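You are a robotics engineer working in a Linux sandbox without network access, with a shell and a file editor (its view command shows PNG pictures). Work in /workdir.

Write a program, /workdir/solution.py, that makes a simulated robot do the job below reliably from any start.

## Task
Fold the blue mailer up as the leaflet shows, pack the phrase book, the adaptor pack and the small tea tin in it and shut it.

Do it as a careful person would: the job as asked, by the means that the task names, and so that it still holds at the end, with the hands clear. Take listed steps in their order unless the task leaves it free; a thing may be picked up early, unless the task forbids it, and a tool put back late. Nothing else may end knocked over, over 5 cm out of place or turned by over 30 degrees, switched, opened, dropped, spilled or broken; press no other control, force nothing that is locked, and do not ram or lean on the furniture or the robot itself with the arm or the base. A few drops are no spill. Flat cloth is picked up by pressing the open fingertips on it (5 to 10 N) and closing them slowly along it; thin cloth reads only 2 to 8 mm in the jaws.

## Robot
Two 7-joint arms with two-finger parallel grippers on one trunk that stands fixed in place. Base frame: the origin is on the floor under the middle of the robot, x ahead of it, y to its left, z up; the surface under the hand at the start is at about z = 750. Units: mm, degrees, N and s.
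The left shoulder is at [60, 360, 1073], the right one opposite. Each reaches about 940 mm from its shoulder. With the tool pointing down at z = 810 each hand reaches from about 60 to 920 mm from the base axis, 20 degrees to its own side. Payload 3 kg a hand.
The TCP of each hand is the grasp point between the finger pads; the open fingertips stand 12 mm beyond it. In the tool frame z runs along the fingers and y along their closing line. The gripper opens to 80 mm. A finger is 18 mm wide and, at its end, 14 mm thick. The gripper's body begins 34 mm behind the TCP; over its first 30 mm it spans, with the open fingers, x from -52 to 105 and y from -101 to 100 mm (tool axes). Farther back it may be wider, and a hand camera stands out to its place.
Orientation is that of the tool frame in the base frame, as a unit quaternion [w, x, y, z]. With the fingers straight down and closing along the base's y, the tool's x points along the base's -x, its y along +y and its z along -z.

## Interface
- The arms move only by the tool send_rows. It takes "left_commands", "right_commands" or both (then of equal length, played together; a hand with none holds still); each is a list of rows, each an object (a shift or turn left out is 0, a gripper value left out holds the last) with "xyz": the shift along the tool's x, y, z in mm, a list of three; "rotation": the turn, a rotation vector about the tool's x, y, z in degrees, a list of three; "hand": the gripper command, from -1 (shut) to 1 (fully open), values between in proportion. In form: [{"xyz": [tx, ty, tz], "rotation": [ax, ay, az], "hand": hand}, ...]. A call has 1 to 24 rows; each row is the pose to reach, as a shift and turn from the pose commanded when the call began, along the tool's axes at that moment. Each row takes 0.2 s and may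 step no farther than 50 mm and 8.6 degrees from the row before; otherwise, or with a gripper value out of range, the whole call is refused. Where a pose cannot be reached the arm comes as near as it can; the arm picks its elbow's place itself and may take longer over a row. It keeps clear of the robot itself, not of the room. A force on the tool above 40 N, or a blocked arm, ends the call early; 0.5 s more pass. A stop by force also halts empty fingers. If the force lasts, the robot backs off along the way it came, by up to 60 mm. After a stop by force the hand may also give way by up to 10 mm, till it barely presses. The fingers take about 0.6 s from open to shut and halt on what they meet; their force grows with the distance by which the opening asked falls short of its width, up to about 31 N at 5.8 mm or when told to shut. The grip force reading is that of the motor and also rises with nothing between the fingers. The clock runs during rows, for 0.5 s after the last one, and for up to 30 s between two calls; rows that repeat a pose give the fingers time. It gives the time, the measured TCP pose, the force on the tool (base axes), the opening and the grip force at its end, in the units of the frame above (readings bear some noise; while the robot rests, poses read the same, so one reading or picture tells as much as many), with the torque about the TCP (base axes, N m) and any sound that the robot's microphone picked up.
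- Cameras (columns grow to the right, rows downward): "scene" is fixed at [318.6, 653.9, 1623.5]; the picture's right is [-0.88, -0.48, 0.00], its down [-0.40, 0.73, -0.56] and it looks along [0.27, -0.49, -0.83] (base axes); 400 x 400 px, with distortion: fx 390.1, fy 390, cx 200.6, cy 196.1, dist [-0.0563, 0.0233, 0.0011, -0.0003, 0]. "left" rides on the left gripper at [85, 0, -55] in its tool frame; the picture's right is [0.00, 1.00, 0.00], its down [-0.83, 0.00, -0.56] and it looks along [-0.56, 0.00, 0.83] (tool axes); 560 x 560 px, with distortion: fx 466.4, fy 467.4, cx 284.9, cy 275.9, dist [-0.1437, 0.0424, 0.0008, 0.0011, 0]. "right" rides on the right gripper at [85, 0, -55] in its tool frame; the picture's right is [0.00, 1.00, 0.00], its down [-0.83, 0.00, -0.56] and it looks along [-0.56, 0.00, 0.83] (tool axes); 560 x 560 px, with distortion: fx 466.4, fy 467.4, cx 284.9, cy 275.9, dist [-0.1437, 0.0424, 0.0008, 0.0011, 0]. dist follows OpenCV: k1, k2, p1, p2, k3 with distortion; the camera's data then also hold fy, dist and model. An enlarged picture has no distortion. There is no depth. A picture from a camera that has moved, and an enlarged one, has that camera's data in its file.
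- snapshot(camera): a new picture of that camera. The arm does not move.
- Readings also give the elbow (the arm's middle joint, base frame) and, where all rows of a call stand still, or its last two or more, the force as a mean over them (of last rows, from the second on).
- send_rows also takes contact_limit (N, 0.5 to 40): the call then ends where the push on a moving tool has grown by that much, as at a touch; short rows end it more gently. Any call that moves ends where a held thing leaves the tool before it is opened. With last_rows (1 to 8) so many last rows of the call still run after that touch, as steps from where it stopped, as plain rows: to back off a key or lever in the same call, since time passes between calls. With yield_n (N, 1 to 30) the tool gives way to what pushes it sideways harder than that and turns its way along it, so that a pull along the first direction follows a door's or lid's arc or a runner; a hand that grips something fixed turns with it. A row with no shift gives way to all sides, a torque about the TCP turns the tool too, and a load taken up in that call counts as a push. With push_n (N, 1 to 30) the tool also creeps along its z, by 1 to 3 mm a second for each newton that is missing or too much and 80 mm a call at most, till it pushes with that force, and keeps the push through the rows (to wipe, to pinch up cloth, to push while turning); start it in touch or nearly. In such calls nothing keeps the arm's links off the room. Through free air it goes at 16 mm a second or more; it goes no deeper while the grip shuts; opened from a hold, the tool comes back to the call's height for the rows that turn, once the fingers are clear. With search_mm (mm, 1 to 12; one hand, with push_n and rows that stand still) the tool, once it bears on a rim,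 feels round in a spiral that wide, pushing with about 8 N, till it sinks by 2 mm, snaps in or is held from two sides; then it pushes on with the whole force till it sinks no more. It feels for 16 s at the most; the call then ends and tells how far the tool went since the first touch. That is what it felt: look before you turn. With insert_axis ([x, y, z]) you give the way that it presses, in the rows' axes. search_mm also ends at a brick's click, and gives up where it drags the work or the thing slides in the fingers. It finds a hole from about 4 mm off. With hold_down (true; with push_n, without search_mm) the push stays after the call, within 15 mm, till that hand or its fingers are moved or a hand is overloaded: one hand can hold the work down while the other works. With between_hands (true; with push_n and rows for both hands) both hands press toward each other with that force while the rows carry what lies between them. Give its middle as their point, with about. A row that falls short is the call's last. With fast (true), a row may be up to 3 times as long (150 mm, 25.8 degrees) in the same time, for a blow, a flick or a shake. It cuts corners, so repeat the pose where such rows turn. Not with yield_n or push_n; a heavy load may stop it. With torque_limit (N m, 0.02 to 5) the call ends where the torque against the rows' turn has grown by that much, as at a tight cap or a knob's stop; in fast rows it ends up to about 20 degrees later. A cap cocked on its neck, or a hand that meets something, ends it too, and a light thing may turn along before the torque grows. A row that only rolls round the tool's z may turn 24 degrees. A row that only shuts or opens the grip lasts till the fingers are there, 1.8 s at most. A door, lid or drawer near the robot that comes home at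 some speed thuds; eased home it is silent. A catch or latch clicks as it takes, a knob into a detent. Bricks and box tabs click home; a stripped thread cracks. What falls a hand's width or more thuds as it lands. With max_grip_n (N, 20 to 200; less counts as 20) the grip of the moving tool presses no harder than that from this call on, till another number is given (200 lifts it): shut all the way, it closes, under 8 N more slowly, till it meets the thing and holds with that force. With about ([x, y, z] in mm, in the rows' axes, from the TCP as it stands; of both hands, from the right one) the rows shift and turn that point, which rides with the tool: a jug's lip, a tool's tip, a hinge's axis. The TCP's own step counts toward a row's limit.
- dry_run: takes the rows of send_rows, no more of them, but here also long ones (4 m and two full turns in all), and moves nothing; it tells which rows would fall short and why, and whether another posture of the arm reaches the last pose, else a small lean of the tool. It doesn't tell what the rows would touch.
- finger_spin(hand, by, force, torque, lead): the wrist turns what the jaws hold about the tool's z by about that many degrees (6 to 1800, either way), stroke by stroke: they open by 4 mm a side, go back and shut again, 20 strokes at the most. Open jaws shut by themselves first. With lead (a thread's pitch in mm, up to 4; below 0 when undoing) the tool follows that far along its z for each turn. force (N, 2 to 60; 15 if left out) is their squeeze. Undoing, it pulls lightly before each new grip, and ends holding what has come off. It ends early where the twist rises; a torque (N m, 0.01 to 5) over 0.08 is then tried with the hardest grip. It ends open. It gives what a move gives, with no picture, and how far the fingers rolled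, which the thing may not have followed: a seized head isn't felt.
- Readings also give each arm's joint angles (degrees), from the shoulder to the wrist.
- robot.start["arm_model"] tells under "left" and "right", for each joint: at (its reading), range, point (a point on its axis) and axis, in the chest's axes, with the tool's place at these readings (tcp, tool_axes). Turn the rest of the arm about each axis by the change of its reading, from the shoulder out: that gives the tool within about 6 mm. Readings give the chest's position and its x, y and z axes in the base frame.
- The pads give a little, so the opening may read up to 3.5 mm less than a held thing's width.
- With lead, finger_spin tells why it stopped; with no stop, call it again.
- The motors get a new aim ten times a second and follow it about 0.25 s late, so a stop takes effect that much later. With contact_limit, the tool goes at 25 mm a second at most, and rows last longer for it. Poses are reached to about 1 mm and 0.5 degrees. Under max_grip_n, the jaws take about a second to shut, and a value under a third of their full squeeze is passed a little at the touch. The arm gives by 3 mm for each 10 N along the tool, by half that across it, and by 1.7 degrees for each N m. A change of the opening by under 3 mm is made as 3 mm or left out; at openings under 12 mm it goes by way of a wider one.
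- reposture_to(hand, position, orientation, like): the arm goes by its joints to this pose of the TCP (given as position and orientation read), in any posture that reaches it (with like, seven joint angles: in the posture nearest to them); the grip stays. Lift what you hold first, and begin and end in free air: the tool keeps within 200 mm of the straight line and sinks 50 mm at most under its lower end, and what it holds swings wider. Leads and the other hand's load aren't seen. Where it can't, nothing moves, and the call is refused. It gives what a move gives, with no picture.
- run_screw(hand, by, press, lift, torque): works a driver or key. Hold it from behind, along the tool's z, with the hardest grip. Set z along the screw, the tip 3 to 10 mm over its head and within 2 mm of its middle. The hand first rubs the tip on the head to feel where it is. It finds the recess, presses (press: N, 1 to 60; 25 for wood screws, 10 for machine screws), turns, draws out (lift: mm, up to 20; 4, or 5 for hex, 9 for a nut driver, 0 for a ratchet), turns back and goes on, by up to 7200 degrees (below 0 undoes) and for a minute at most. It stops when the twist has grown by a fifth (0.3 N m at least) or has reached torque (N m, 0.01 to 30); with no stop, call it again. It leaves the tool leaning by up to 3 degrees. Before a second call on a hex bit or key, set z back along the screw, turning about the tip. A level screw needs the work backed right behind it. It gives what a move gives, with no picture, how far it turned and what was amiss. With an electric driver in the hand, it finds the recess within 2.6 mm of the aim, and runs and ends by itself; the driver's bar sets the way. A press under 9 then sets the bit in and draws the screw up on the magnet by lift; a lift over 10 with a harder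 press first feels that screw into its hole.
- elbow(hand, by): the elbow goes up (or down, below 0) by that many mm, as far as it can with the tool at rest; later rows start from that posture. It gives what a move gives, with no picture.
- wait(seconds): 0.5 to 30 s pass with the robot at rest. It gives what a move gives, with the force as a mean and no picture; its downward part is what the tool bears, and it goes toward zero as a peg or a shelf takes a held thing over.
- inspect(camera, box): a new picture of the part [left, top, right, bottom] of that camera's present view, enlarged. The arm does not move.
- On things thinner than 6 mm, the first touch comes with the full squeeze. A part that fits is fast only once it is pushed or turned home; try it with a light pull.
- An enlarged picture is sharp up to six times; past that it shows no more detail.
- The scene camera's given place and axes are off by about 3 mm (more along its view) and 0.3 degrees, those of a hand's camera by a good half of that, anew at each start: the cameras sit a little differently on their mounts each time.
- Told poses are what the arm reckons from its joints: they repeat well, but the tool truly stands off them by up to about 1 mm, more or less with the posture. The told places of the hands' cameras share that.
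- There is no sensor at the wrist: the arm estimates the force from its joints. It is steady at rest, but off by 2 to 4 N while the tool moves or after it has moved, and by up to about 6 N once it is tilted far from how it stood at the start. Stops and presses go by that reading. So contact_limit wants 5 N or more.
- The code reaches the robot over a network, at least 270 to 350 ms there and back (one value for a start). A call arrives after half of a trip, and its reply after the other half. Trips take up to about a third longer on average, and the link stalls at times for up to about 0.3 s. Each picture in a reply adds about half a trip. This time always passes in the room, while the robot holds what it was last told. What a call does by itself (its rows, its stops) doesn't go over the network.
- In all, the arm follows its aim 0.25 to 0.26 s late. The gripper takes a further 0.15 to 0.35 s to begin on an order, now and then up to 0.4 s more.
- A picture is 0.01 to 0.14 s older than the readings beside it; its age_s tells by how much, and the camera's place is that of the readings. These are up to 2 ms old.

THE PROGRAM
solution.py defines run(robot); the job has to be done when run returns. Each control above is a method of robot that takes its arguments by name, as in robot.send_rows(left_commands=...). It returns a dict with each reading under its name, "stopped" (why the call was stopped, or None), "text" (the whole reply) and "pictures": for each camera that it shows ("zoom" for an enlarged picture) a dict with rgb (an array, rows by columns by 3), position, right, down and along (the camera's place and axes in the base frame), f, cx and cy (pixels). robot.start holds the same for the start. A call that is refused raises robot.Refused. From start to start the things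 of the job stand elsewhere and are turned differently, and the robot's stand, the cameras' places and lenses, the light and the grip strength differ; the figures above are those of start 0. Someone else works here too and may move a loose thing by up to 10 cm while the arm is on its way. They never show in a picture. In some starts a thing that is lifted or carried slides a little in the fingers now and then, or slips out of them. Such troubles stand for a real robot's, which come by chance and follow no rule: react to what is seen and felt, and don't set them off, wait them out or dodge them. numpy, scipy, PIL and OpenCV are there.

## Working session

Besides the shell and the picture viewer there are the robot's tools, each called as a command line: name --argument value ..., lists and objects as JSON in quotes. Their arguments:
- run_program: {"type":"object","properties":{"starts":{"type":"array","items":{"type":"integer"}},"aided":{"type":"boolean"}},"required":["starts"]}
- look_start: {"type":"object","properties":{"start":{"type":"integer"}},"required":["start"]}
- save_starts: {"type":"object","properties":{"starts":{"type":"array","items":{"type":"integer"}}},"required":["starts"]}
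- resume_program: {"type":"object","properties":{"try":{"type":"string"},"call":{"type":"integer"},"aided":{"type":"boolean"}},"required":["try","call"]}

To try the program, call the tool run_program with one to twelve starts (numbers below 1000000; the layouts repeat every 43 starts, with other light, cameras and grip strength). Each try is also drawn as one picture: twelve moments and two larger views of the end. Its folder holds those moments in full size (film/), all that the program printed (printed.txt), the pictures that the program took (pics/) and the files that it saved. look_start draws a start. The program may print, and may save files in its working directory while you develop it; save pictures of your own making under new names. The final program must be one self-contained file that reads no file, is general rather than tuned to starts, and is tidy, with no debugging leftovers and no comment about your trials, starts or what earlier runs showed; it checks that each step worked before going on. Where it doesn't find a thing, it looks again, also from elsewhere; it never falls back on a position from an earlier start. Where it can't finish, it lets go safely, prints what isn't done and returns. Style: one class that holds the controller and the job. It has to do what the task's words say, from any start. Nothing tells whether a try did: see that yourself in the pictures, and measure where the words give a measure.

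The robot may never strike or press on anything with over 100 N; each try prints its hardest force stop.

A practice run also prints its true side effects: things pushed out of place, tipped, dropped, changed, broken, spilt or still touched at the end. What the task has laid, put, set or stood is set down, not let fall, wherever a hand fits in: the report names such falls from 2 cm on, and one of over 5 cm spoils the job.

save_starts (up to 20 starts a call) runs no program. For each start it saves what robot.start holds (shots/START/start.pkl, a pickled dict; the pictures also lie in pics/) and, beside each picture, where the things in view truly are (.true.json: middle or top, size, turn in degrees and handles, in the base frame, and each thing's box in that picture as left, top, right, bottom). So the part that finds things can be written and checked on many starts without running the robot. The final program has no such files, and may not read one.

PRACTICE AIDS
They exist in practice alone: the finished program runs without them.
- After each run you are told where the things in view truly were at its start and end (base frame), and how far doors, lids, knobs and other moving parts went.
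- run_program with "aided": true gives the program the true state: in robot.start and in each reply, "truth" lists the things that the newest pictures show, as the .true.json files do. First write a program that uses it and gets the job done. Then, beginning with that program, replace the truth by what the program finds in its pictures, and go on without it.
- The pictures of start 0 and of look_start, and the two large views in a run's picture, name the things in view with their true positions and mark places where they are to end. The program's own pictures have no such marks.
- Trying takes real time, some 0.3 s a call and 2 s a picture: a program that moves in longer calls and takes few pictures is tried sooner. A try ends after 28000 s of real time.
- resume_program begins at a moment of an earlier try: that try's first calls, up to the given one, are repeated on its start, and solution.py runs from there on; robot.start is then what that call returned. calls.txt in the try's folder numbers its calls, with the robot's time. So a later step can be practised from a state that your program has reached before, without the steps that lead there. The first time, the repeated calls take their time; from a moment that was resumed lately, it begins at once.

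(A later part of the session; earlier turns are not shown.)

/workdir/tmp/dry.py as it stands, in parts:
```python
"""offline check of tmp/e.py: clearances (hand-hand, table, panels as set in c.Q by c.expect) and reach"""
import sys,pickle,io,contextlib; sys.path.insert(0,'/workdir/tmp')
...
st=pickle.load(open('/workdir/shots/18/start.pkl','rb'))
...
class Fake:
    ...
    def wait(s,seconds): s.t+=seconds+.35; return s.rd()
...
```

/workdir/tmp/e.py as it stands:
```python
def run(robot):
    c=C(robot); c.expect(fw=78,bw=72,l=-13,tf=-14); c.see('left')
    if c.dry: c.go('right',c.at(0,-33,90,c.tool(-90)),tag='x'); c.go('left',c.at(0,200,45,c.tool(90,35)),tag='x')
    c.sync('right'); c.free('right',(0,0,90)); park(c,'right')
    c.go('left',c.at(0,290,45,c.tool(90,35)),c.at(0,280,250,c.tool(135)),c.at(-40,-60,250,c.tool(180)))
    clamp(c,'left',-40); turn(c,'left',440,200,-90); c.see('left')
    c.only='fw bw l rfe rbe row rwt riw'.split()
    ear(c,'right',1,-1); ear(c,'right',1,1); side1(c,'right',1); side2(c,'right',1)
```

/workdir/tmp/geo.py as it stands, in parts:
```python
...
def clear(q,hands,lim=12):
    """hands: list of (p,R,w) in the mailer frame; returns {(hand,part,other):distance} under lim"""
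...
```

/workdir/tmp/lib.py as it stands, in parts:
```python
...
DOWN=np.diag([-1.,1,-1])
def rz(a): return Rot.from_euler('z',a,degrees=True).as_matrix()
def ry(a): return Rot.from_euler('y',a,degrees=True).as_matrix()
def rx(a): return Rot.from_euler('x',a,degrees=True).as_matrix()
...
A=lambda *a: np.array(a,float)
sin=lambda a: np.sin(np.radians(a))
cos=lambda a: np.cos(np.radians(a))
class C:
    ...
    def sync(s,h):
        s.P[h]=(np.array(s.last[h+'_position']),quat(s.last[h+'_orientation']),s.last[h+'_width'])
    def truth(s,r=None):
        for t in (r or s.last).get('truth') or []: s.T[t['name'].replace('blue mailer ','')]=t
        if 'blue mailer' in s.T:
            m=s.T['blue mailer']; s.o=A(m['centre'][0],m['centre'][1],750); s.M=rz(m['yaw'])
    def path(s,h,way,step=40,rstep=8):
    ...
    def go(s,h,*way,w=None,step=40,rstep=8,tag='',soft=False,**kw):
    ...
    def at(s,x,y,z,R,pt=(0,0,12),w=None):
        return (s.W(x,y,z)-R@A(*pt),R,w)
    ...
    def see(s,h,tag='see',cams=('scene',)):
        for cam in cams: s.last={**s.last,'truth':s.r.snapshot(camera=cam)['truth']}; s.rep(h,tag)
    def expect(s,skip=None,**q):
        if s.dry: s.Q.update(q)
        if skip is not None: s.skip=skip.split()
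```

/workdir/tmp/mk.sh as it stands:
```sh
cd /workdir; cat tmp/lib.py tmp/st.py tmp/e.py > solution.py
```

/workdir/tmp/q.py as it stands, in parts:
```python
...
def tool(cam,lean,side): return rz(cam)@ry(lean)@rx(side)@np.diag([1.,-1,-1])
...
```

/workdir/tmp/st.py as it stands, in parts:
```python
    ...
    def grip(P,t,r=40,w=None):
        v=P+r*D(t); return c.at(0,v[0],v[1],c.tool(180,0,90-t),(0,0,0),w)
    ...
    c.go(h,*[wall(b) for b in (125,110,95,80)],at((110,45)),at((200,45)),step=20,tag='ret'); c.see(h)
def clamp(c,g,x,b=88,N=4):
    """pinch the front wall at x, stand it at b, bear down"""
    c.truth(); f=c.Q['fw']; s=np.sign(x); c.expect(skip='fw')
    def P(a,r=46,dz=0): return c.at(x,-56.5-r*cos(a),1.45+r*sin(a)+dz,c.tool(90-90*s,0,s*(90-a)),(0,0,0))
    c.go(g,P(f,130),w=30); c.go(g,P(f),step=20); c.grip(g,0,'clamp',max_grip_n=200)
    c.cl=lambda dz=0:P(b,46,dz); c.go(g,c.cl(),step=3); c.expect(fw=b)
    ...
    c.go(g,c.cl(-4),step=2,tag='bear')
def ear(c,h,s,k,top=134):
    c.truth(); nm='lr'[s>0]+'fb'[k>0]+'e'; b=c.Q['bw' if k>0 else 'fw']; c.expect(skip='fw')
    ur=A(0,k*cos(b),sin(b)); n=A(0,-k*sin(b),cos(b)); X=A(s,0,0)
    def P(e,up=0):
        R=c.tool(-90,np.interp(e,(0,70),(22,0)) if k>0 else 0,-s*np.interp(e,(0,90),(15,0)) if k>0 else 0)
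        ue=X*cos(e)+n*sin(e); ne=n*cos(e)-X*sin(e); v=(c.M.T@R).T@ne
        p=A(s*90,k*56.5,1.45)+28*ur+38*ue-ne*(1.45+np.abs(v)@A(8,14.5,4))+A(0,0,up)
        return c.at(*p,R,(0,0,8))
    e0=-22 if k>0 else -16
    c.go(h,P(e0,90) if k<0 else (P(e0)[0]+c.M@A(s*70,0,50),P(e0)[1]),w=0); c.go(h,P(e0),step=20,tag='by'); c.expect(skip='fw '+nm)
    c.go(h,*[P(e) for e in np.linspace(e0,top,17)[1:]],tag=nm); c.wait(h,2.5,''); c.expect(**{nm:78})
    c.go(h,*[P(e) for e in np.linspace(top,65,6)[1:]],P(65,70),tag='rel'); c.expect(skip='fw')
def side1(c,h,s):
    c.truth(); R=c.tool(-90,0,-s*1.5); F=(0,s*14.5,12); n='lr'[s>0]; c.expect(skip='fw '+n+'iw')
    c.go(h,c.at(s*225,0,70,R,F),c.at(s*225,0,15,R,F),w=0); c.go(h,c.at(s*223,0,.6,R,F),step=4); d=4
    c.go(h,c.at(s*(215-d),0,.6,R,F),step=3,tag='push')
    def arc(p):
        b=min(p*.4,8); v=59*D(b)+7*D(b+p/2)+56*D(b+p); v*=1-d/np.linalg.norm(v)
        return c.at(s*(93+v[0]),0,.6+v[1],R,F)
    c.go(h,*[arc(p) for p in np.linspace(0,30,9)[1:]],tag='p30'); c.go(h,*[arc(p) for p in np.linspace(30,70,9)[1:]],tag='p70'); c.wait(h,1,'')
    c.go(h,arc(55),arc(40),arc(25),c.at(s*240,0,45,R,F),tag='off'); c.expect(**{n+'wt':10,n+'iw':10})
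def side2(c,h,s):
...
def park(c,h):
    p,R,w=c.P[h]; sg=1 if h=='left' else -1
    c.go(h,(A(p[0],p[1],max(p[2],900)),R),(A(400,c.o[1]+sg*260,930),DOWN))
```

```bash
cd /workdir; ls runs/050_start18 runs/050_start18/film start0 start0/pics pics | head -80; cat runs/050_start18/printed.txt; tail -5 runs/050_start18/calls.txt; cat tmp/vis.py tmp/kin.py tmp/q.py tmp/mos.py
```

```text
pics:

runs/050_start18:
calls.txt
film
film.png
log.pkl
pics
printed.txt
solution.py

runs/050_start18/film:
00_53s.png
01_57s.png
02_69s.png
03_76s.png
04_78s.png
05_90s.png
06_96s.png
07_103s.png
08_111s.png
09_117s.png
10_128s.png
11_128s.png

start0:
pics

start0/pics:
000_left.json
000_left.png
000_right.json
000_right.png
000_scene.json
000_scene.png
hold r e 1,1,11 r 0,1,0 F -1,-7,21 w29.9 g0 oF -2,0,2 | 0,1,1 0 0 fw=78
push l e -0,2,0 r 0,-0,0 F -1,5,4 w0.0 g25 oF -0,-6,20 | 0,0,1 0 0 fw=78
l42 l e -0,1,1 r 0,-0,0 F -2,4,5 w0.0 g25 oF -0,-7,21 | 0,0,1 0 0 bw=2 fw=78 l=45 tf=8
wait l e -0,1,1 r 0,-0,-0 F -2,4,5 w0.0 g25 oF -0,-7,21 | 0,0,1 0 0 bw=2 fw=78 l=45 tf=8
off l e -0,-1,1 r -0,0,-0 F -1,-1,4 w0.0 g25 oF 0,-5,22 | 0,0,1 0 0 fw=78 l=20
see l e -0,-1,1 r -0,0,-0 F -1,-1,4 w0.0 g25 oF 0,-5,22 | 0,0,1 0 0 fw=78 l=20
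fork l e 0,-0,-0 r -0,-0,-0 F -0,-2,1 w36.0 g0 oF 1,-4,20 | 1,0,1 0 0 fw=78 l=20
pinch l e -0,-3,1 r -1,-0,-0 F 1,-6,2 w2.9 g32 oF 1,-4,20 | 1,1,1 0 0 fw=78 l=12 tf=31
r45 l e 0,-1,-0 r 1,-0,-1 F -1,-1,-9 w2.9 g32 oF 2,1,20 | 1,3,2 -1 0 bw=30 fw=78 l=23 tf=-19
r87 l e -1,1,0 r 1,-0,-0 F -3,2,-8 w2.9 g32 oF 3,2,19 | 1,3,2 -1 1 bw=75 fw=78 l=18 tf=-33
wait l e -1,0,0 r 1,-0,-0 F -2,2,-8 w2.9 g32 oF 2,1,20 | 1,3,2 -1 1 bw=75 fw=78 l=17 tf=-33
ret l e -0,-2,1 r -0,0,-0 F 1,-3,-5 w2.7 g32 oF 2,0,20 | 1,3,1 -1 0 bw=46 fw=78 l=16 tf=-17
open l e 0,-0,0 r -0,-0,-0 F -1,-0,-1 w23.8 g0 oF 3,1,19 | 1,3,1 -1 0 bw=41 fw=78 l=18 tf=-15
out l e 0,-0,1 r -0,-0,-0 F -0,-2,-1 w23.8 g0 oF 3,1,19 | 1,3,1 -1 0 bw=36 fw=78 l=19 tf=-14
see l e 0,-0,1 r -0,-0,-0 F -0,-2,-1 w23.8 g0 oF 3,1,19 | 1,3,1 -1 0 bw=36 fw=78 l=19 tf=-14
hold r e -0,1,12 r -0,0,0 F -1,-8,24 w29.8 g0 | -1,-1,1 -1 0 bw=36 fw=78 l=19 tf=-14
under l e -0,-0,0 r -0,-0,-0 F 1,-2,-1 w0.0 g25 oF -1,-7,23 | 0,0,1 -1 0 bw=56 fw=78 l=25 tf=-14
b70 l e -1,0,-0 r 0,-0,-0 F -2,1,-2 w0.0 g25 oF -1,-8,23 | 0,0,1 -1 0 bw=70 fw=78 l=26 tf=-14
b100 l e -1,1,1 r 0,-0,-0 F -1,4,-0 w0.0 g25 oF -1,-7,23 | 0,0,1 -1 0 bw=100 fw=78 l=18 tf=-14
b120 l e -0,2,2 r 0,-0,-0 F 1,5,4 w0.0 g25 oF -1,-8,23 | 0,0,1 -1 0 bw=118 fw=78 l=-9 tf=-14
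b138 l e -0,5,5 r -0,-0,0 F -2,11,16 w0.0 g25 oF -1,-9,23 | 0,0,1 -1 0 bw=131 fw=78 l=-36 tf=-14
wait l e 0,4,4 r -0,-0,-0 F -1,10,14 w0.0 g25 oF -1,-9,23 | 0,0,1 -1 0 bw=132 fw=78 l=-39 tf=-14
ret l e -0,-1,1 r 0,-0,-0 F 1,-2,0 w0.0 g25 oF -1,-8,24 | 0,0,1 -1 0 bw=72 fw=78 l=-13 tf=-14
see l e -0,-1,1 r 0,-0,-0 F 1,-2,0 w0.0 g25 oF -1,-8,24 | 0,0,1 -1 0 bw=72 fw=78 l=-13 tf=-14
55 117.4 s send_rows
56 119.5 s send_rows
57 124.3 s wait
58 127.7 s send_rows
59 128.0 s snapshot
import numpy as np, cv2, pickle, json
from PIL import Image
def project(pic,P):
    P=np.asarray(P,float); d=P-np.asarray(pic['position'])
    z=d@np.asarray(pic['along']); x=d@np.asarray(pic['right'])/z; y=d@np.asarray(pic['down'])/z
    k=pic.get('dist')
    if k is not None:
        r2=x*x+y*y; f=1+k[0]*r2+k[1]*r2*r2+k[4]*r2**3
        x,y=x*f+2*k[2]*x*y+k[3]*(r2+2*x*x), y*f+k[2]*(r2+2*y*y)+2*k[3]*x*y
    return np.stack([pic['f']*x+pic['cx'],pic.get('fy',pic['f'])*y+pic['cy']],-1)
def ortho(pic,c,yaw,xr,yr,s,z=753):
    a=np.radians(yaw); ex=np.array([np.cos(a),np.sin(a),0]); ey=np.array([-np.sin(a),np.cos(a),0])
    X,Y=np.meshgrid(np.arange(xr[0],xr[1],1/s),np.arange(yr[1],yr[0],-1/s))
    P=np.array([c[0],c[1],z])+X[...,None]*ex+Y[...,None]*ey
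    uv=project(pic,P).astype(np.float32)
    return cv2.remap(pic['rgb'],uv[...,0],uv[...,1],cv2.INTER_CUBIC), (uv[...,0]>=0)&(uv[...,1]>=0)&(uv[...,0]<pic['rgb'].shape[1]-1)&(uv[...,1]<pic['rgb'].shape[0]-1)
import numpy as np, pickle
from scipy.spatial.transform import Rotation as Rot
def rot(ax,a):
    K=np.array([[0,-ax[2],ax[1]],[ax[2],0,-ax[0]],[-ax[1],ax[0],0]]); return np.eye(3)+np.sin(a)*K+(1-np.cos(a))*K@K
class Arm:
    def __init__(s,start,h):
        m=start['arm_model'][h]; s.q0=np.radians(m['at']); s.lim=np.radians(m['range'])
        C=np.array(start['chest axes']).T; o=np.array(start['chest position'])
        s.pt=np.array(m['point'])@C.T+o; s.ax=np.array(m['axis'])@C.T; s.ax/=np.linalg.norm(s.ax,axis=1)[:,None]
        s.tcp=C@np.array(m['tcp'])+o; s.R=C@np.array(m['tool_axes']).T
    def fk(s,q):
        R=np.eye(3); t=np.zeros(3); P=[];Z=[]
        for i in range(7):
            p=R@s.pt[i]+t; z=R@s.ax[i]; P.append(p); Z.append(z)
            r=rot(z,q[i]-s.q0[i]); R=r@R; t=r@(t-p)+p
        return R@s.tcp+t,R@s.R,np.array(P),np.array(Z)
    def ik(s,p,R,q,it=60,rest=None):
        q=q.copy()
        for _ in range(it):
            t,Q,P,Z=s.fk(q); e=np.r_[(p-t)/300,Rot.from_matrix(R@Q.T).as_rotvec()]
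            J=np.r_[np.cross(Z,t-P).T/300,Z.T]; Ji=J.T@np.linalg.inv(J@J.T+1e-3*np.eye(6))
            mid=s.lim.mean(1); half=(s.lim[:,1]-s.lim[:,0])/2; u=(q-mid)/half
            d=Ji@e+(np.eye(7)-Ji@J)@(-.1*u**7)
            d*=min(1,.3/max(abs(d).max(),1e-9)); q=np.clip(q+d,s.lim[:,0],s.lim[:,1])
            if np.linalg.norm(e)<1e-3: break
        return q,np.linalg.norm(e)*300
import sys; sys.path.insert(0,'tmp')
import numpy as np, geo
exec(open('tmp/lib.py').read().split('class C')[0])
def tool(cam,lean,side): return rz(cam)@ry(lean)@rx(side)@np.diag([1.,-1,-1])
for e in (-25,-10,10,35,60,90,134):
    res=[]
    for cam in (-90,-105,-120,-75):
      for lean in (0,10,20):
        for tilt in (0,10,20,28):
            m=99
            for b,l in ((72,-13),(78,-8),(70,-20)):
                R=tool(cam,lean,-tilt); ur=A(0,cos(b),sin(b)); n=A(0,-sin(b),cos(b)); X=A(1,0,0)
                ue=X*cos(e)+n*sin(e); ne=n*cos(e)-X*sin(e); v=R.T@ne
                p=A(90,56.5,1.45)+28*ur+44*ue-ne*(1.45+np.abs(v)@A(8,14.5,4))-R@A(0,0,8)
                d=geo.clear(dict(fw=88,bw=b,l=l,rbe=max(e,0),rfe=78),[(p,R,0)],30)
                for k,x in d.items():
                    if k[2]=='rbe' and (e>=0): continue
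                    if x<m: m,w=x,k[1:]
            res.append((round(m),cam,lean,tilt,w))
    print(e,sorted(res)[::-1][:4])
import sys,pickle,json,numpy as np,cv2
sys.path.insert(0,'tmp')
from vis import *
def mosaic(i,s=.3):
    st=pickle.load(open(f'shots/{i}/start.pkl','rb'))
    # robot view: up = +X, right = -Y
    img=None
    for c in ('scene',):
        o,m=ortho(st['pictures'][c],(0,0),-90,(-800,600),(100,1150),s,750)
        img=o*m[...,None]
    img=np.ascontiguousarray(img)
    for X in range(200,1200,200): cv2.line(img,(0,int((1150-X)*s)),(8,int((1150-X)*s)),(255,255,0)); cv2.putText(img,str(X),(9,int((1150-X)*s)+4),0,.35,(255,255,0))
    for Y in range(-400,800,200): cv2.line(img,(int((800-Y)*s),img.shape[0]-8),(int((800-Y)*s),img.shape[0]),(255,255,0)); cv2.putText(img,str(Y),(int((800-Y)*s)-10,img.shape[0]-10),0,.35,(255,255,0))
    cv2.putText(img,str(i),(380,15),0,.6,(255,0,0),2)
    return img
ims=[mosaic(int(a)) for a in sys.argv[1:]]
Image.fromarray(np.vstack([np.hstack(ims[i:i+4]) for i in range(0,len(ims),4)])).save('tmp/m.png')
```

View /workdir/start0/pics/000_scene.png

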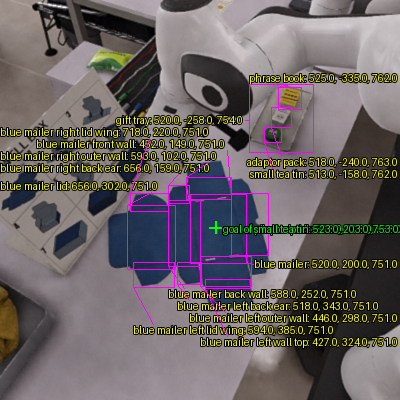

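```bash
cd /workdir; python3 - <<'E'
import re
s=open('tmp/st.py').read()
a=s.index('def ear(');b=s.index('def side1(')
s=s[:a]+'''def ear(c,h,s,k,top=134):
    c.truth(); nm='lr'[s>0]+'fb'[k>0]+'e'; b=c.Q['bw' if k>0 else 'fw']; c.expect(skip='fw')
    ur=A(0,k*cos(b),sin(b)); n=A(0,-k*sin(b),cos(b)); X=A(s,0,0)
    def P(e,up=0):
        R=c.tool(-90+s*np.interp(e,(0,100),(90,0)),np.interp(e,(0,40,100),(30,22,8))) if k>0 else c.tool(-90)
        ue=X*cos(e)+n*sin(e); ne=n*cos(e)-X*sin(e); v=(c.M.T@R).T@ne
        p=A(s*90,k*56.5,1.45)+28*ur+(np.interp(e,(0,60),(42,38)) if k>0 else 38)*ue-ne*(1.45+np.abs(v)@A(8,14.5,4))+A(0,0,up)
        return c.at(*p,R,(0,0,8))
    e0=-18 if k>0 else -16
    if k>0: c.go(h,(P(e0)[0]+c.M@A(s*70,-30,90),P(e0)[1]),(P(e0)[0]+c.M@A(s*45,0,20),P(e0)[1]),w=0,tag='near')
    else: c.go(h,P(e0,90),w=0)
    c.go(h,P(e0),step=20,tag='by'); c.expect(skip='fw '+nm)
    c.go(h,*[P(e) for e in np.linspace(e0,top,17)[1:]],tag=nm); c.wait(h,2.5,''); c.expect(**{nm:78})
    c.go(h,*[P(e) for e in np.linspace(top,65,6)[1:]],(P(65)[0]+c.M@A(s*25,0,70),P(65)[1]),tag='rel'); c.expect(skip='fw')
'''+s[b:]
s=s.replace("(A(400,c.o[1]+sg*260,930),DOWN)","(A(400,c.o[1]+sg*360,930),DOWN)")
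open('tmp/st.py','w').write(s)
e=open('tmp/e.py').read().replace("clamp(c,'left',-40)","clamp(c,'left',-65)").replace("c.at(-40,-60,250","c.at(-65,-60,250")
open('tmp/e.py','w').write(e)
E
sh tmp/mk.sh; python3 tmp/dry.py
```

```text
time 91x: l.cam/o.wrist:-9@11
x: l.block/tf:-9@9 l.body/l:3@8 l.body/o.wrist:-19@2 l.body/tf:-20@8 l.cam/o.wrist:-12@0 l.cam/tf:-4@6 l.mid+/tf:-4@6 l.mid-/l:-3@8 l.mid-/o.wrist:-2@3 l.tip-/o.wrist:-4@3 l.up+/tf:-2@6 l.up-/l:-5@8 l.up-/o.wrist:-7@3 l.up-/tf:-6@8 l.wrist/o.wrist:1@2
rfe: l.block/o.body:6@15 l.wrist/o.body:5@15
by: r.block/rlw:-15@2 r.mid+/rbe:2@1 r.up+/rbe:-4@2
rbe: r.block/rlw:-9@0
down: r.mid-/rbe:4@5 r.mid-/rfe:-4@5 r.up-/rbe:6@5 r.up-/rfe:0@5
close: r.mid-/rbe:4@0 r.mid-/rfe:-4@0 r.up-/rbe:6@0 r.up-/rfe:-0@0
click: r.mid-/rbe:4@0 r.mid-/rfe:-4@0 r.up-/rbe:6@0 r.up-/rfe:-0@0
open: r.mid-/rbe:4@0 r.mid-/rfe:-1@0 r.up-/rbe:6@0 r.up-/rfe:0@0
```

```bash
cd /workdir; grep -n "def ear" -A16 tmp/st.py; cat tmp/e.py
```

```text
71:def ear(c,h,s,k,top=134):
72-    c.truth(); nm='lr'[s>0]+'fb'[k>0]+'e'; b=c.Q['bw' if k>0 else 'fw']; c.expect(skip='fw')
73-    ur=A(0,k*cos(b),sin(b)); n=A(0,-k*sin(b),cos(b)); X=A(s,0,0)
74-    def P(e,up=0):
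75-        R=c.tool(-90+s*np.interp(e,(0,100),(90,0)),np.interp(e,(0,40,100),(30,22,8))) if k>0 else c.tool(-90)
76-        ue=X*cos(e)+n*sin(e); ne=n*cos(e)-X*sin(e); v=(c.M.T@R).T@ne
77-        p=A(s*90,k*56.5,1.45)+28*ur+(np.interp(e,(0,60),(42,38)) if k>0 else 38)*ue-ne*(1.45+np.abs(v)@A(8,14.5,4))+A(0,0,up)
78-        return c.at(*p,R,(0,0,8))
79-    e0=-18 if k>0 else -16
80-    if k>0: c.go(h,(P(e0)[0]+c.M@A(s*70,-30,90),P(e0)[1]),(P(e0)[0]+c.M@A(s*45,0,20),P(e0)[1]),w=0,tag='near')
81-    else: c.go(h,P(e0,90),w=0)
82-    c.go(h,P(e0),step=20,tag='by'); c.expect(skip='fw '+nm)
83-    c.go(h,*[P(e) for e in np.linspace(e0,top,17)[1:]],tag=nm); c.wait(h,2.5,''); c.expect(**{nm:78})
84-    c.go(h,*[P(e) for e in np.linspace(top,65,6)[1:]],(P(65)[0]+c.M@A(s*25,0,70),P(65)[1]),tag='rel'); c.expect(skip='fw')
85-def side1(c,h,s):
86-    c.truth(); R=c.tool(-90,0,-s*1.5); F=(0,s*14.5,12); n='lr'[s>0]; c.expect(skip='fw '+n+'iw')
87-    c.go(h,c.at(s*225,0,70,R,F),c.at(s*225,0,15,R,F),w=0); c.go(h,c.at(s*223,0,.6,R,F),step=4); d=4
def run(robot):
    c=C(robot); c.expect(fw=78,bw=72,l=-13,tf=-14); c.see('left')
    if c.dry: c.go('right',c.at(0,-33,90,c.tool(-90)),tag='x'); c.go('left',c.at(0,200,45,c.tool(90,35)),tag='x')
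    c.sync('right'); c.free('right',(0,0,90)); park(c,'right')
    c.go('left',c.at(0,290,45,c.tool(90,35)),c.at(0,280,250,c.tool(135)),c.at(-65,-60,250,c.tool(180)))
    clamp(c,'left',-65); turn(c,'left',440,200,-90); c.see('left')
    c.only='fw bw l rfe rbe row rwt riw'.split()
    ear(c,'right',1,-1); ear(c,'right',1,1); side1(c,'right',1); side2(c,'right',1)
```

```bash
cd /workdir; cat > tmp/q.py <<'E'
import sys; sys.path.insert(0,'tmp')
import numpy as np, geo
exec(open('tmp/lib.py').read().split('class C')[0])
def tool(cam,lean,side): return rz(cam)@ry(lean)@rx(side)@np.diag([1.,-1,-1])
for e in (-18,0,25,50):
    res=[]
    for cam in (20,0,-20,-40,-60):
      for lean in (15,25,33):
        for tilt in (-10,0,10,20):
            m=99
            for b,l in ((72,-13),(80,-3)):
                R=tool(cam,lean,tilt); ur=A(0,cos(b),sin(b)); n=A(0,-sin(b),cos(b)); X=A(1,0,0)
                ue=X*cos(e)+n*sin(e); ne=n*cos(e)-X*sin(e); v=R.T@ne
                p=A(90,56.5,1.45)+26*ur+42*ue-ne*(1.45+np.abs(v)@A(8,14.5,4))-R@A(0,0,8)
                d=geo.clear(dict(fw=88,bw=b,l=l,rbe=max(e,0),rfe=78),[(p,R,0)],30)
                for k,x in d.items():
                    if k[2]=='rbe' and (e>=0 or k[1][:3] in('tip','mid','up+','up-')): continue
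                    if k[1][:3]=='tip' and k[2] in ('table','row','rwt'): continue
                    if x<m: m,w=x,k[1:]
            res.append((round(m),cam,lean,tilt,w))
    print(e,sorted(res)[::-1][:5])
E
python3 tmp/q.py
```

```text
-18 [(-8, -60, 33, -10, ('block', 'rlw')), (-9, 20, 33, 20, ('block', 'rlw')), (-9, 20, 33, 10, ('block', 'rlw')), (-10, 20, 25, 20, ('block', 'rlw')), (-10, 20, 15, 20, ('block', 'rlw'))]
0 [(0, 20, 33, 20, ('block', 'rlw')), (0, 20, 25, 20, ('block', 'rlw')), (-1, 0, 33, 20, ('block', 'rlw')), (-2, 0, 25, 20, ('block', 'rlw')), (-3, 0, 15, 20, ('block', 'rlw'))]
25 [(14, 0, 25, 20, ('body', 'rlw')), (10, 20, 33, 10, ('block', 'rlw')), (7, 20, 33, 20, ('cam', 'table')), (7, 0, 33, 20, ('cam', 'table')), (7, 0, 33, 10, ('block', 'rlw'))]
50 [(15, 0, 33, 10, ('body', 'rlw')), (15, 0, 33, 0, ('body', 'rlw')), (13, -20, 33, 0, ('block', 'rlw')), (11, 0, 33, 20, ('cam', 'table')), (9, -20, 25, 0, ('block', 'rlw'))]
```

```bash
cd /workdir; python3 - <<'E'
s=open('tmp/st.py').read()
a=s.index('def ear(');b=s.index('def side1(')
s=s[:a]+'''def ear(c,h,s,k,top=136):
    c.truth(); nm='lr'[s>0]+'fb'[k>0]+'e'; b=c.Q['bw' if k>0 else 'fw']; c.expect(skip='fw')
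    ur=A(0,k*cos(b),sin(b)); n=A(0,-k*sin(b),cos(b)); X=A(s,0,0)
    def P(e,d=(0,0,0)):
        R=c.tool(-90+s*np.interp(e,(0,100),(90,0)),np.interp(e,(0,40,100),(28,22,10))) if k>0 else c.tool(-90)
        ue=X*cos(e)+n*sin(e); ne=n*cos(e)-X*sin(e); v=(c.M.T@R).T@ne
        w=np.interp(e,(0,70),(56,22)) if k>0 else 0
        p=A(s*90,k*56.5,1.45)+28*ur+(np.interp(e,(0,60),(42,38)) if k>0 else 38)*ue-ne*(1.45+np.abs(v)@A(8,7.25 if k>0 else 14.5,4))+A(*d)
        return c.at(*p,R,(0,-s*(w/2+7.25) if k>0 else 0,8),w)
    e0=-14
    if k>0: c.go(h,P(e0,(s*70,-30,90)),P(e0,(s*45,0,20)),tag='near')
    else: c.go(h,P(e0,(0,0,90)))
    c.go(h,P(e0),step=20,tag='by'); c.expect(skip='fw '+nm)
    c.go(h,*[P(e) for e in np.linspace(e0,top,17)[1:]],tag=nm); c.wait(h,2.5,''); c.expect(**{nm:78})
    c.go(h,*[P(e) for e in np.linspace(top,70,6)[1:]],P(70,(0,-10,50)),P(70,(s*20,-20,90)),tag='rel'); c.expect(skip='fw')
'''+s[b:]
s=s.replace("def clamp(c,g,x,b=88,N=4):","def clamp(c,g,x,b=80,N=4):").replace("c.tool(90-90*s,0,s*(90-a)),(0,0,0))","c.M@rx(90-a)@c.M.T@c.tool(90-90*s,20),(0,0,0))")
open('tmp/st.py','w').write(s)
E
sh tmp/mk.sh; python3 tmp/dry.py "draw=('clamp','by','rbe','down')" "view=dict(az=-40,el=25)"
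```

```text
time 91x: l.cam/o.wrist:-9@11
x: l.block/tf:-9@9 l.body/l:3@8 l.body/o.wrist:-19@2 l.body/tf:-20@8 l.cam/o.wrist:-12@0 l.cam/tf:-4@6 l.mid+/tf:-4@6 l.mid-/l:-3@8 l.mid-/o.wrist:-2@3 l.tip-/o.wrist:-4@3 l.up+/tf:-2@6 l.up-/l:-5@8 l.up-/o.wrist:-7@3 l.up-/tf:-6@8 l.wrist/o.wrist:1@2
by: r.mid+/rfe:7@3 r.mid-/rfe:8@4 r.up+/rfe:7@4 r.up-/rfe:7@4
by: r.mid-/rbe:5@2 r.up-/rbe:5@2
rbe: r.body/rfe:6@9 r.mid+/rfe:-0@9 r.up+/rfe:-1@8
down: r.mid-/rbe:4@5 r.mid-/rfe:0@5 r.up-/rbe:6@5 r.up-/rfe:2@5
close: r.mid-/rbe:4@1 r.mid-/rfe:0@0 r.up-/rbe:6@0 r.up-/rfe:2@0
click: r.mid-/rbe:4@0 r.mid-/rfe:0@0 r.up-/rbe:6@0 r.up-/rfe:2@0
open: r.mid-/rbe:4@0 r.mid-/rfe:1@0 r.up-/rbe:6@0 r.up-/rfe:2@0
```

resume_program --try "050_start18" --call 58 --aided true

```text
start 18: the program ran to its end; ended at 210 s after 35 calls; force stops 1, the hardest at 43 N; side effects: gift box front is still touched; gift box right side is still touched; gift box right inner is still touched; picture: runs/051_start18/film.png
truly, at the start (base frame, mm): blue mailer middle [481.0, 73.0, 751.0], turned 8.0 degrees; phrase book middle [441.0, -316.0, 762.0], turned 159.0 degrees; blue mailer inside top [480.0, 77.0, 753.0], turned 8.0 degrees; adaptor pack middle [480.0, -229.0, 763.0], turned 152.0 degrees; small tea tin middle [514.0, -154.0, 762.0], turned 156.0 degrees; gift tray middle [473.0, -245.0, 754.0], turned 156.0 degrees; blue mailer right back ear middle [583.0, 173.0, 751.0], turned to 0.0 degrees (shut 90.0, open 0.0); blue mailer back wall middle [469.0, 158.0, 751.0], turned to -0.0 degrees (shut 90.0, open 0.0); blue mailer right outer wall middle [602.0, 90.0, 751.0], turned to -0.0 degrees (shut 90.0, open 0.0); blue mailer right lid wing middle [559.0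, 256.0, 751.0], turned to 0.0 degrees (shut 90.0, open 0.0); blue mailer right wall top middle [634.0, 95.0, 751.0], turned to 0.0 degrees (shut 90.0, open 0.0); blue mailer lid middle [457.0, 241.0, 751.0], turned to -0.0 degrees (shut 90.0, open 0.0); blue mailer right inner wall middle [666.0, 100.0, 751.0], turned to 0.0 degrees (shut 90.0, open 0.0); blue mailer right front ear middle [607.0, 6.0, 751.0], turned to -0.0 degrees (shut 90.0, open 0.0); blue mailer front wall middle [493.0, -12.0, 751.0], turned to 0.0 degrees (shut 90.0, open 0.0); leaflet middle [818.0, 230.0, 883.0], turned -90.0 degrees
truly, at the end (base frame, mm): blue mailer middle [442.0, 204.0, 751.0], turned -89.0 degrees; phrase book middle [441.0, -316.0, 762.0], turned 159.0 degrees; blue mailer inside top [446.0, 204.0, 753.0], turned -89.0 degrees; blue mailer right inner wall middle [443.0, 136.0, 798.0], turned to 104.1 degrees (shut 90.0, open 0.0); blue mailer right wall top middle [443.0, 112.0, 813.0], turned to 24.2 degrees (shut 90.0, open 0.0); blue mailer right outer wall middle [443.0, 111.0, 781.0], turned to 89.9 degrees (shut 90.0, open 0.0); blue mailer right front ear middle [406.0, 113.0, 783.0], turned to 89.5 degrees (shut 90.0, open 0.0); blue mailer right back ear middle [489.0, 115.0, 787.0], turned to 90.9 degrees (shut 90.0, open 0.0); blue mailer left front ear middle [379.0, 318.0, 779.0], turned to -1.2 degrees (shut 90.0, open 0.0); blue mailer front wall middle [381.0, 203.0, 780.0], turned to 79.5 degrees (shut 90.0, open 0.0); blue mailer left outer wall middle [441.0, 326.0, 752.0], turned to 0.4 degrees (shut 90.0, open 0.0); blue mailer back wall middle [511.0, 205.0, 778.0], turned to 64.6 degrees (shut 90.0, open 0.0); blue mailer left wall top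 middle [440.0, 359.0, 752.0], turned to -0.0 degrees (shut 90.0, open 0.0); blue mailer right lid wing middle [560.0, 102.0, 848.0], turned to 0.0 degrees (shut 90.0, open 0.0); blue mailer left back ear middle [509.0, 320.0, 777.0], turned to 0.0 degrees (shut 90.0, open 0.0); blue mailer left inner wall middle [440.0, 391.0, 752.0], turned to -0.0 degrees (shut 90.0, open 0.0)
truly, parts that move: blue mailer right back ear turns from 90 (shut) to 0 (open) degrees: 0 at the start, 0 to 139.3 on the way, 90.9 at the end; blue mailer back wall turns from 90 (shut) to 0 (open) degrees: -0 at the start, -0 to 131.9 on the way, 64.6 at the end; blue mailer right outer wall turns from 90 (shut) to 0 (open) degrees: -0 at the start, -0 to 91.3 on the way, 89.9 at the end; blue mailer right lid wing turns from 90 (shut) to 0 (open) degrees: 0 at the start, 0 to 0 on the way, 0 at the end; blue mailer right wall top turns from 90 (shut) to 0 (open) degrees: 0 at the start, 0 to 61.1 on the way, 24.2 at the end; blue mailer lid turns from 90 (shut) to 0 (open) degrees: -0 at the start, -38.6 to 45 on the way, -13.2 at the end; blue mailer right inner wall turns from 90 (shut) to 0 (open) degrees: 0 at the start, -1.4 to 104.1 on the way, 104.1 at the end; blue mailer right front ear turns from 90 (shut) to 0 (open) degrees: -0 at the start, -1.2 to 139 on the way, 89.5 at the end
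see l e 0,0,0 r 0,0,0 F 1,-2,0 w0.0 g25 oF -1,-8,24 | 0,0,1 -1 0 bw=72 fw=78 l=-13 tf=-14
clamp l e 0,0,-1 r 0,0,-0 F 1,-0,3 w2.9 g31 | 0,0,2 -1 0 bw=71 fw=78 l=-13
turn l e -0,0,-0 r 0,0,0 F 2,-1,2 w2.9 g32 | -1,1,2 -90 0 bw=67 fw=80 l=-13
bear l e -0,1,3 r 0,0,0 F 2,-2,15 w2.9 g32 | -1,1,2 -90 0 bw=67 fw=80 l=-13
see l e -0,1,3 r 0,0,0 F 2,-2,15 w2.9 g32 | -1,1,2 -90 0 bw=67 fw=80 l=-13
by r e -0,-1,1 r -0,0,0 F -1,-0,-1 w0.0 g25 oF 3,-2,14 | 0,0,2 -90 0 bw=67 fw=80
rfe r e -1,-0,1 r 0,0,0 F 1,2,-1 w0.0 g25 oF -1,-0,12 | -1,2,2 -89 0 bw=67 fw=79 rfe=139
 r e -1,-0,1 r 0,0,0 F 1,2,-1 w0.0 g25 oF -1,-0,12 | -1,2,2 -89 0 bw=67 fw=79 rfe=139
rel r e -0,-0,-0 r 0,0,0 F -0,1,-1 w0.0 g25 oF -2,1,11 | -1,1,2 -89 0 bw=67 fw=79 rfe=79
near r e -1,0,-0 r -0,0,-0 F 1,1,0 w55.9 g0 oF -1,-0,12 | 0,0,2 -90 0 fw=79 rfe=79
by r e -1,-0,0 r -0,0,-0 F 1,1,-0 w55.9 g0 oF -1,-0,12 | -0,-1,2 -90 0 bw=67 fw=79 rfe=79
rbe r e -1,-1,-0 r -0,0,0 F 2,1,-0 w22.4 g0 oF -2,-0,12 | 0,0,2 -89 0 bw=69 fw=79 l=-13 rbe=139 rfe=79
 r e -0,-0,0 r -0,0,0 F 2,1,-0 w22.4 g1 oF -2,0,12 | 0,0,2 -89 0 bw=68 fw=79 l=-13 rbe=138 rfe=79
rel r e 1,0,-0 r -0,0,-0 F 1,2,-1 w22.3 g0 oF -3,1,11 | -0,-1,2 -90 0 fw=80 rbe=78 rfe=79
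push r e 2,0,0 r -0,-0,-0 F 9,-0,4 w0.0 g23 oF -3,1,11 | 0,0,2 -90 0 fw=80 rbe=78 rfe=79
p30 r e 1,-0,-0 r -0,0,-0 F 6,0,2 w0.0 g23 oF -5,0,11 | -1,0,1 -90 0 fw=80 rbe=78 rfe=79 riw=15 row=5 rwt=19
p70 r e -0,-0,-0 r -0,0,-0 F 1,0,-1 w0.0 g23 oF -4,0,10 | -1,0,2 -90 0 fw=80 rbe=78 rfe=79 rwt=22
 r e -0,-0,0 r -0,0,-0 F 1,0,-1 w0.0 g23 oF -4,-0,11 | -1,0,2 -90 0 fw=80 rbe=78 rfe=79 rwt=22
off r e -1,-1,-1 r -0,0,-0 F 0,2,-0 w0.0 g24 oF -5,-0,11 | -1,0,2 -90 0 bw=65 fw=80 rfe=79 rwt=22
under r e -1,-1,-1 r 0,0,-0 F 2,0,-1 w0.0 g23 oF -4,-0,12 | 1,-0,2 -90 0 fw=80 rbe=78 rfe=79 rwt=22
o50 r e 0,-0,0 r 0,0,-0 F 2,0,-2 w0.0 g23 oF -2,0,11 | 0,0,2 -89 0 fw=80 rbe=78 rfe=79 riw=9 row=42 rwt=47
o90 r e -0,-0,1 r 0,0,-0 F 1,1,2 w45.1 g0 oF -3,0,11 | 0,0,2 -89 0 bw=64 fw=80 rbe=86 rfe=88 riw=9 row=82 rwt=47
p85 r e -1,-0,2 r 0,0,-0 F 2,0,4 w45.1 g1 oF -2,-0,11 | 0,0,1 -89 0 bw=64 fw=80 rbe=85 rfe=87 riw=32 row=80 rwt=61
over r e -1,0,3 r 0,1,0 F 3,0,7 w34.3 g0 oF -3,1,10 | 0,0,1 -89 0 bw=65 fw=80 rbe=98 rfe=96 riw=76 row=91 rwt=38
STOP stopped in row 6 (right hand): the force on the tool passed its limit at 43 N (the readings are from
stop r e 0,0,0 r 0,0,0 F 3,0,6 w32.3 g19 oF -2,2,1 | -1,1,1 -89 0 bw=65 fw=80 rbe=92 rfe=90 riw=104 row=90 rwt=24
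```

View /workdir/runs/051_start18/film.png

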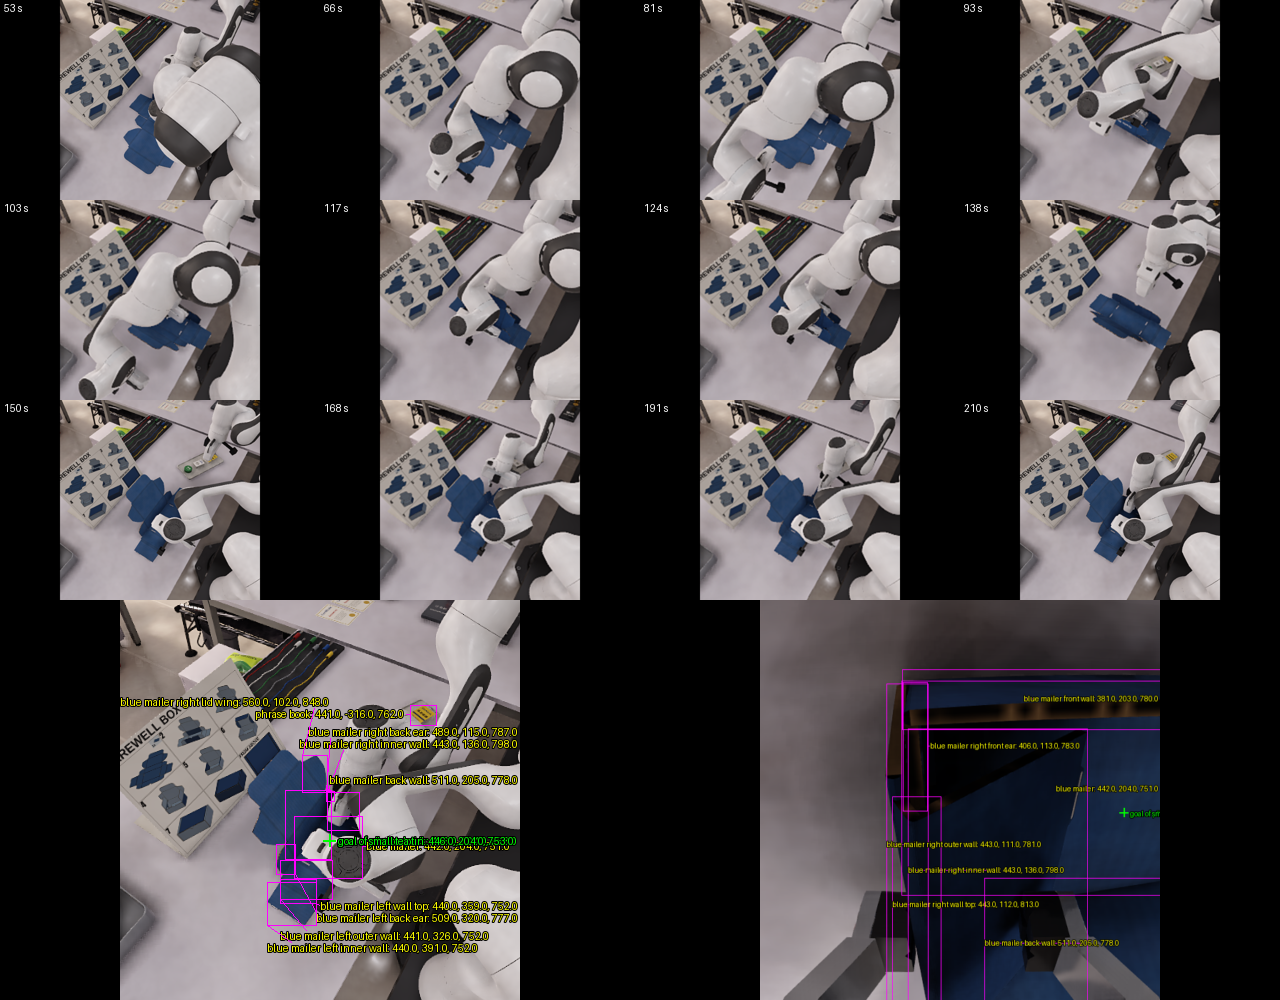

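```bash
cd /workdir; tail -16 runs/051_start18/calls.txt; cat tmp/sh.py
```

```text
78 176.8 s send_rows
79 180.1 s wait
80 183.2 s send_rows
81 185.4 s send_rows
82 187.3 s send_rows
83 188.9 s send_rows
84 191.3 s send_rows
85 193.8 s send_rows
86 195.7 s wait
87 197.3 s send_rows
88 200.0 s send_rows
89 202.2 s send_rows
90 204.3 s send_rows
91 205.9 s send_rows
92 207.6 s send_rows
93 209.8 s send_rows
import sys,glob,pickle; sys.path.insert(0,'/workdir/tmp')
from geo import *
run=glob.glob(f'/workdir/runs/{int(sys.argv[1]):03d}_*')[0]; L=pickle.load(open(run+'/log.pkl','rb'))
args=[a for a in sys.argv[2:] if '=' not in a]; kw={a.split('=')[0]:eval(a.split('=',1)[1]) for a in sys.argv[2:] if '=' in a}
ims=[]
for j,(tag,q,H) in enumerate(L):
    if not args: print(j,tag,worst([(q,H)],kw.get('lim',4)).replace('@0',''))
    elif tag in args or str(j) in args:
        print(j,tag,worst([(q,H)],6).replace('@0','')); im=draw(q,H,**kw); cv2.putText(im,tag,(5,15),0,.5,0); ims.append(im)
if ims: cv2.imwrite('/workdir/tmp/o.png',np.hstack(ims))
```

```bash
cd /workdir
python3 - <<'E'
s=open('tmp/st.py').read()
s+='''def unclamp(c,g):
    c.go(g,c.cl(0),step=3); c.grip(g,26,'unclamp'); p,R,w=c.P[g]; c.go(g,(p-70*R[:,2],R)); c.expect(skip='')
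def backhold(c,g,s,N=4):
    c.truth(); b=c.Q['bw']; R=c.tool(90-90*s,28); c.expect(skip='lr'[s>0]+'be')
    P=lambda a,d=(0,0,0),w=None: c.at(*(A(s*126,56.5+30*cos(a),1.45+30*sin(a))+d),R,(0,0,0),w)
    c.go(g,P(b,(s*60,-60,110),40),P(b,(s*45,0,20)),tag='near'); c.go(g,P(b),step=20,tag='fork'); c.grip(g,0,'pinch',max_grip_n=200)
    c.cl=lambda dz=0:P(90,(0,0,dz)); c.expect(bw=90); c.go(g,c.cl(),step=3,tag='up'); c.go(g,c.cl(-N),step=2,tag='bear')
'''
open('tmp/st.py','w').write(s)
E
cat > tmp/e.py <<'E'
def run(robot):
    c=C(robot); c.expect(fw=80,bw=65,l=-13,tf=-14,rfe=79,rbe=78,rwt=22)
    if c.dry: c.go('right',c.at(240,0,45,c.tool(-90)),tag='x'); clamp(c,'left',-65); c.go('left',c.cl(),tag='x')
    c.only='fw bw l rfe rbe lbe row rwt riw'.split(); c.see('left',cams=('left','right','scene')); c.sync('left'); c.sync('right')
    p,R,w=c.P['left']; c.cl=lambda dz=0:(p,R); unclamp(c,'left')
    backhold(c,'left',-1); c.see('left',cams=('right',)); side2(c,'right',1)
E
sh tmp/mk.sh; python3 tmp/dry.py "at=(440,200,-90)" | grep -v '^x'
```

```text
time 41clamp: lJ4:0@10 lREACH:-38@11
near: lJ4:0@1
fork: l.body/llw:5@2
pinch: l.body/llw:5@0
up: l.block/llw:-17@0 l.wrist/llw:8@0
bear: l.block/llw:-11@1 l.wrist/llw:8@1
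under: l.block/llw:-11@0 l.mid+/lbe:-1@0 l.mid-/lbe:-1@0 l.up+/lbe:-1@0 l.up-/lbe:-1@0 l.wrist/llw:8@0
o50: l.block/llw:-11@0 l.mid+/lbe:-1@0 l.mid-/lbe:-1@0 l.up+/lbe:-1@0 l.up-/lbe:-1@0 l.wrist/llw:8@0
o90: l.block/llw:-11@0 l.mid+/lbe:-1@0 l.mid-/lbe:-1@0 l.up+/lbe:-1@0 l.up-/lbe:-1@0 l.wrist/llw:8@0
p85: l.block/llw:-11@0 l.mid+/lbe:-1@0 l.mid-/lbe:-1@0 l.up+/lbe:-1@0 l.up-/lbe:-1@0 l.wrist/llw:8@0
over: l.block/llw:-11@0 l.mid+/lbe:-1@0 l.mid-/lbe:-1@0 l.up+/lbe:-1@0 l.up-/lbe:-1@0 l.wrist/llw:8@0
down: l.block/llw:-11@0 l.mid+/lbe:-1@0 l.mid-/lbe:-1@0 l.up+/lbe:-1@0 l.up-/lbe:-1@0 l.wrist/llw:8@0 r.block/l:7@5 r.block/rlw:7@5 r.mid-/rbe:-5@5 r.mid-/rfe:0@5 r.up-/rbe:1@5 r.up-/rfe:2@5
close: l.block/llw:-11@0 l.mid+/lbe:-1@0 l.mid-/lbe:-1@0 l.up+/lbe:-1@0 l.up-/lbe:-1@0 l.wrist/llw:8@0 r.block/l:7@0 r.block/rlw:7@0 r.mid-/rbe:-5@0 r.mid-/rfe:0@1 r.up-/rbe:0@0 r.up-/rfe:2@1
click: l.block/llw:-11@0 l.mid+/lbe:-1@0 l.mid-/lbe:-1@0 l.up+/lbe:-1@0 l.up-/lbe:-1@0 l.wrist/llw:8@0 r.block/l:7@0 r.block/rlw:7@0 r.mid-/rbe:-5@0 r.mid-/rfe:0@0 r.up-/rbe:0@0 r.up-/rfe:2@0
open: l.block/llw:-11@0 l.mid+/lbe:-1@0 l.mid-/lbe:-1@0 l.up+/lbe:-1@0 l.up-/lbe:-1@0 l.wrist/llw:8@0 r.block/l:7@0 r.block/rlw:7@0 r.mid-/rbe:-1@0 r.mid-/rfe:1@0 r.up-/rbe:1@0 r.up-/rfe:2@0
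up: l.block/llw:-11@0 l.mid+/lbe:-1@0 l.mid-/lbe:-1@0 l.up+/lbe:-1@0 l.up-/lbe:-1@0 l.wrist/llw:8@0
```

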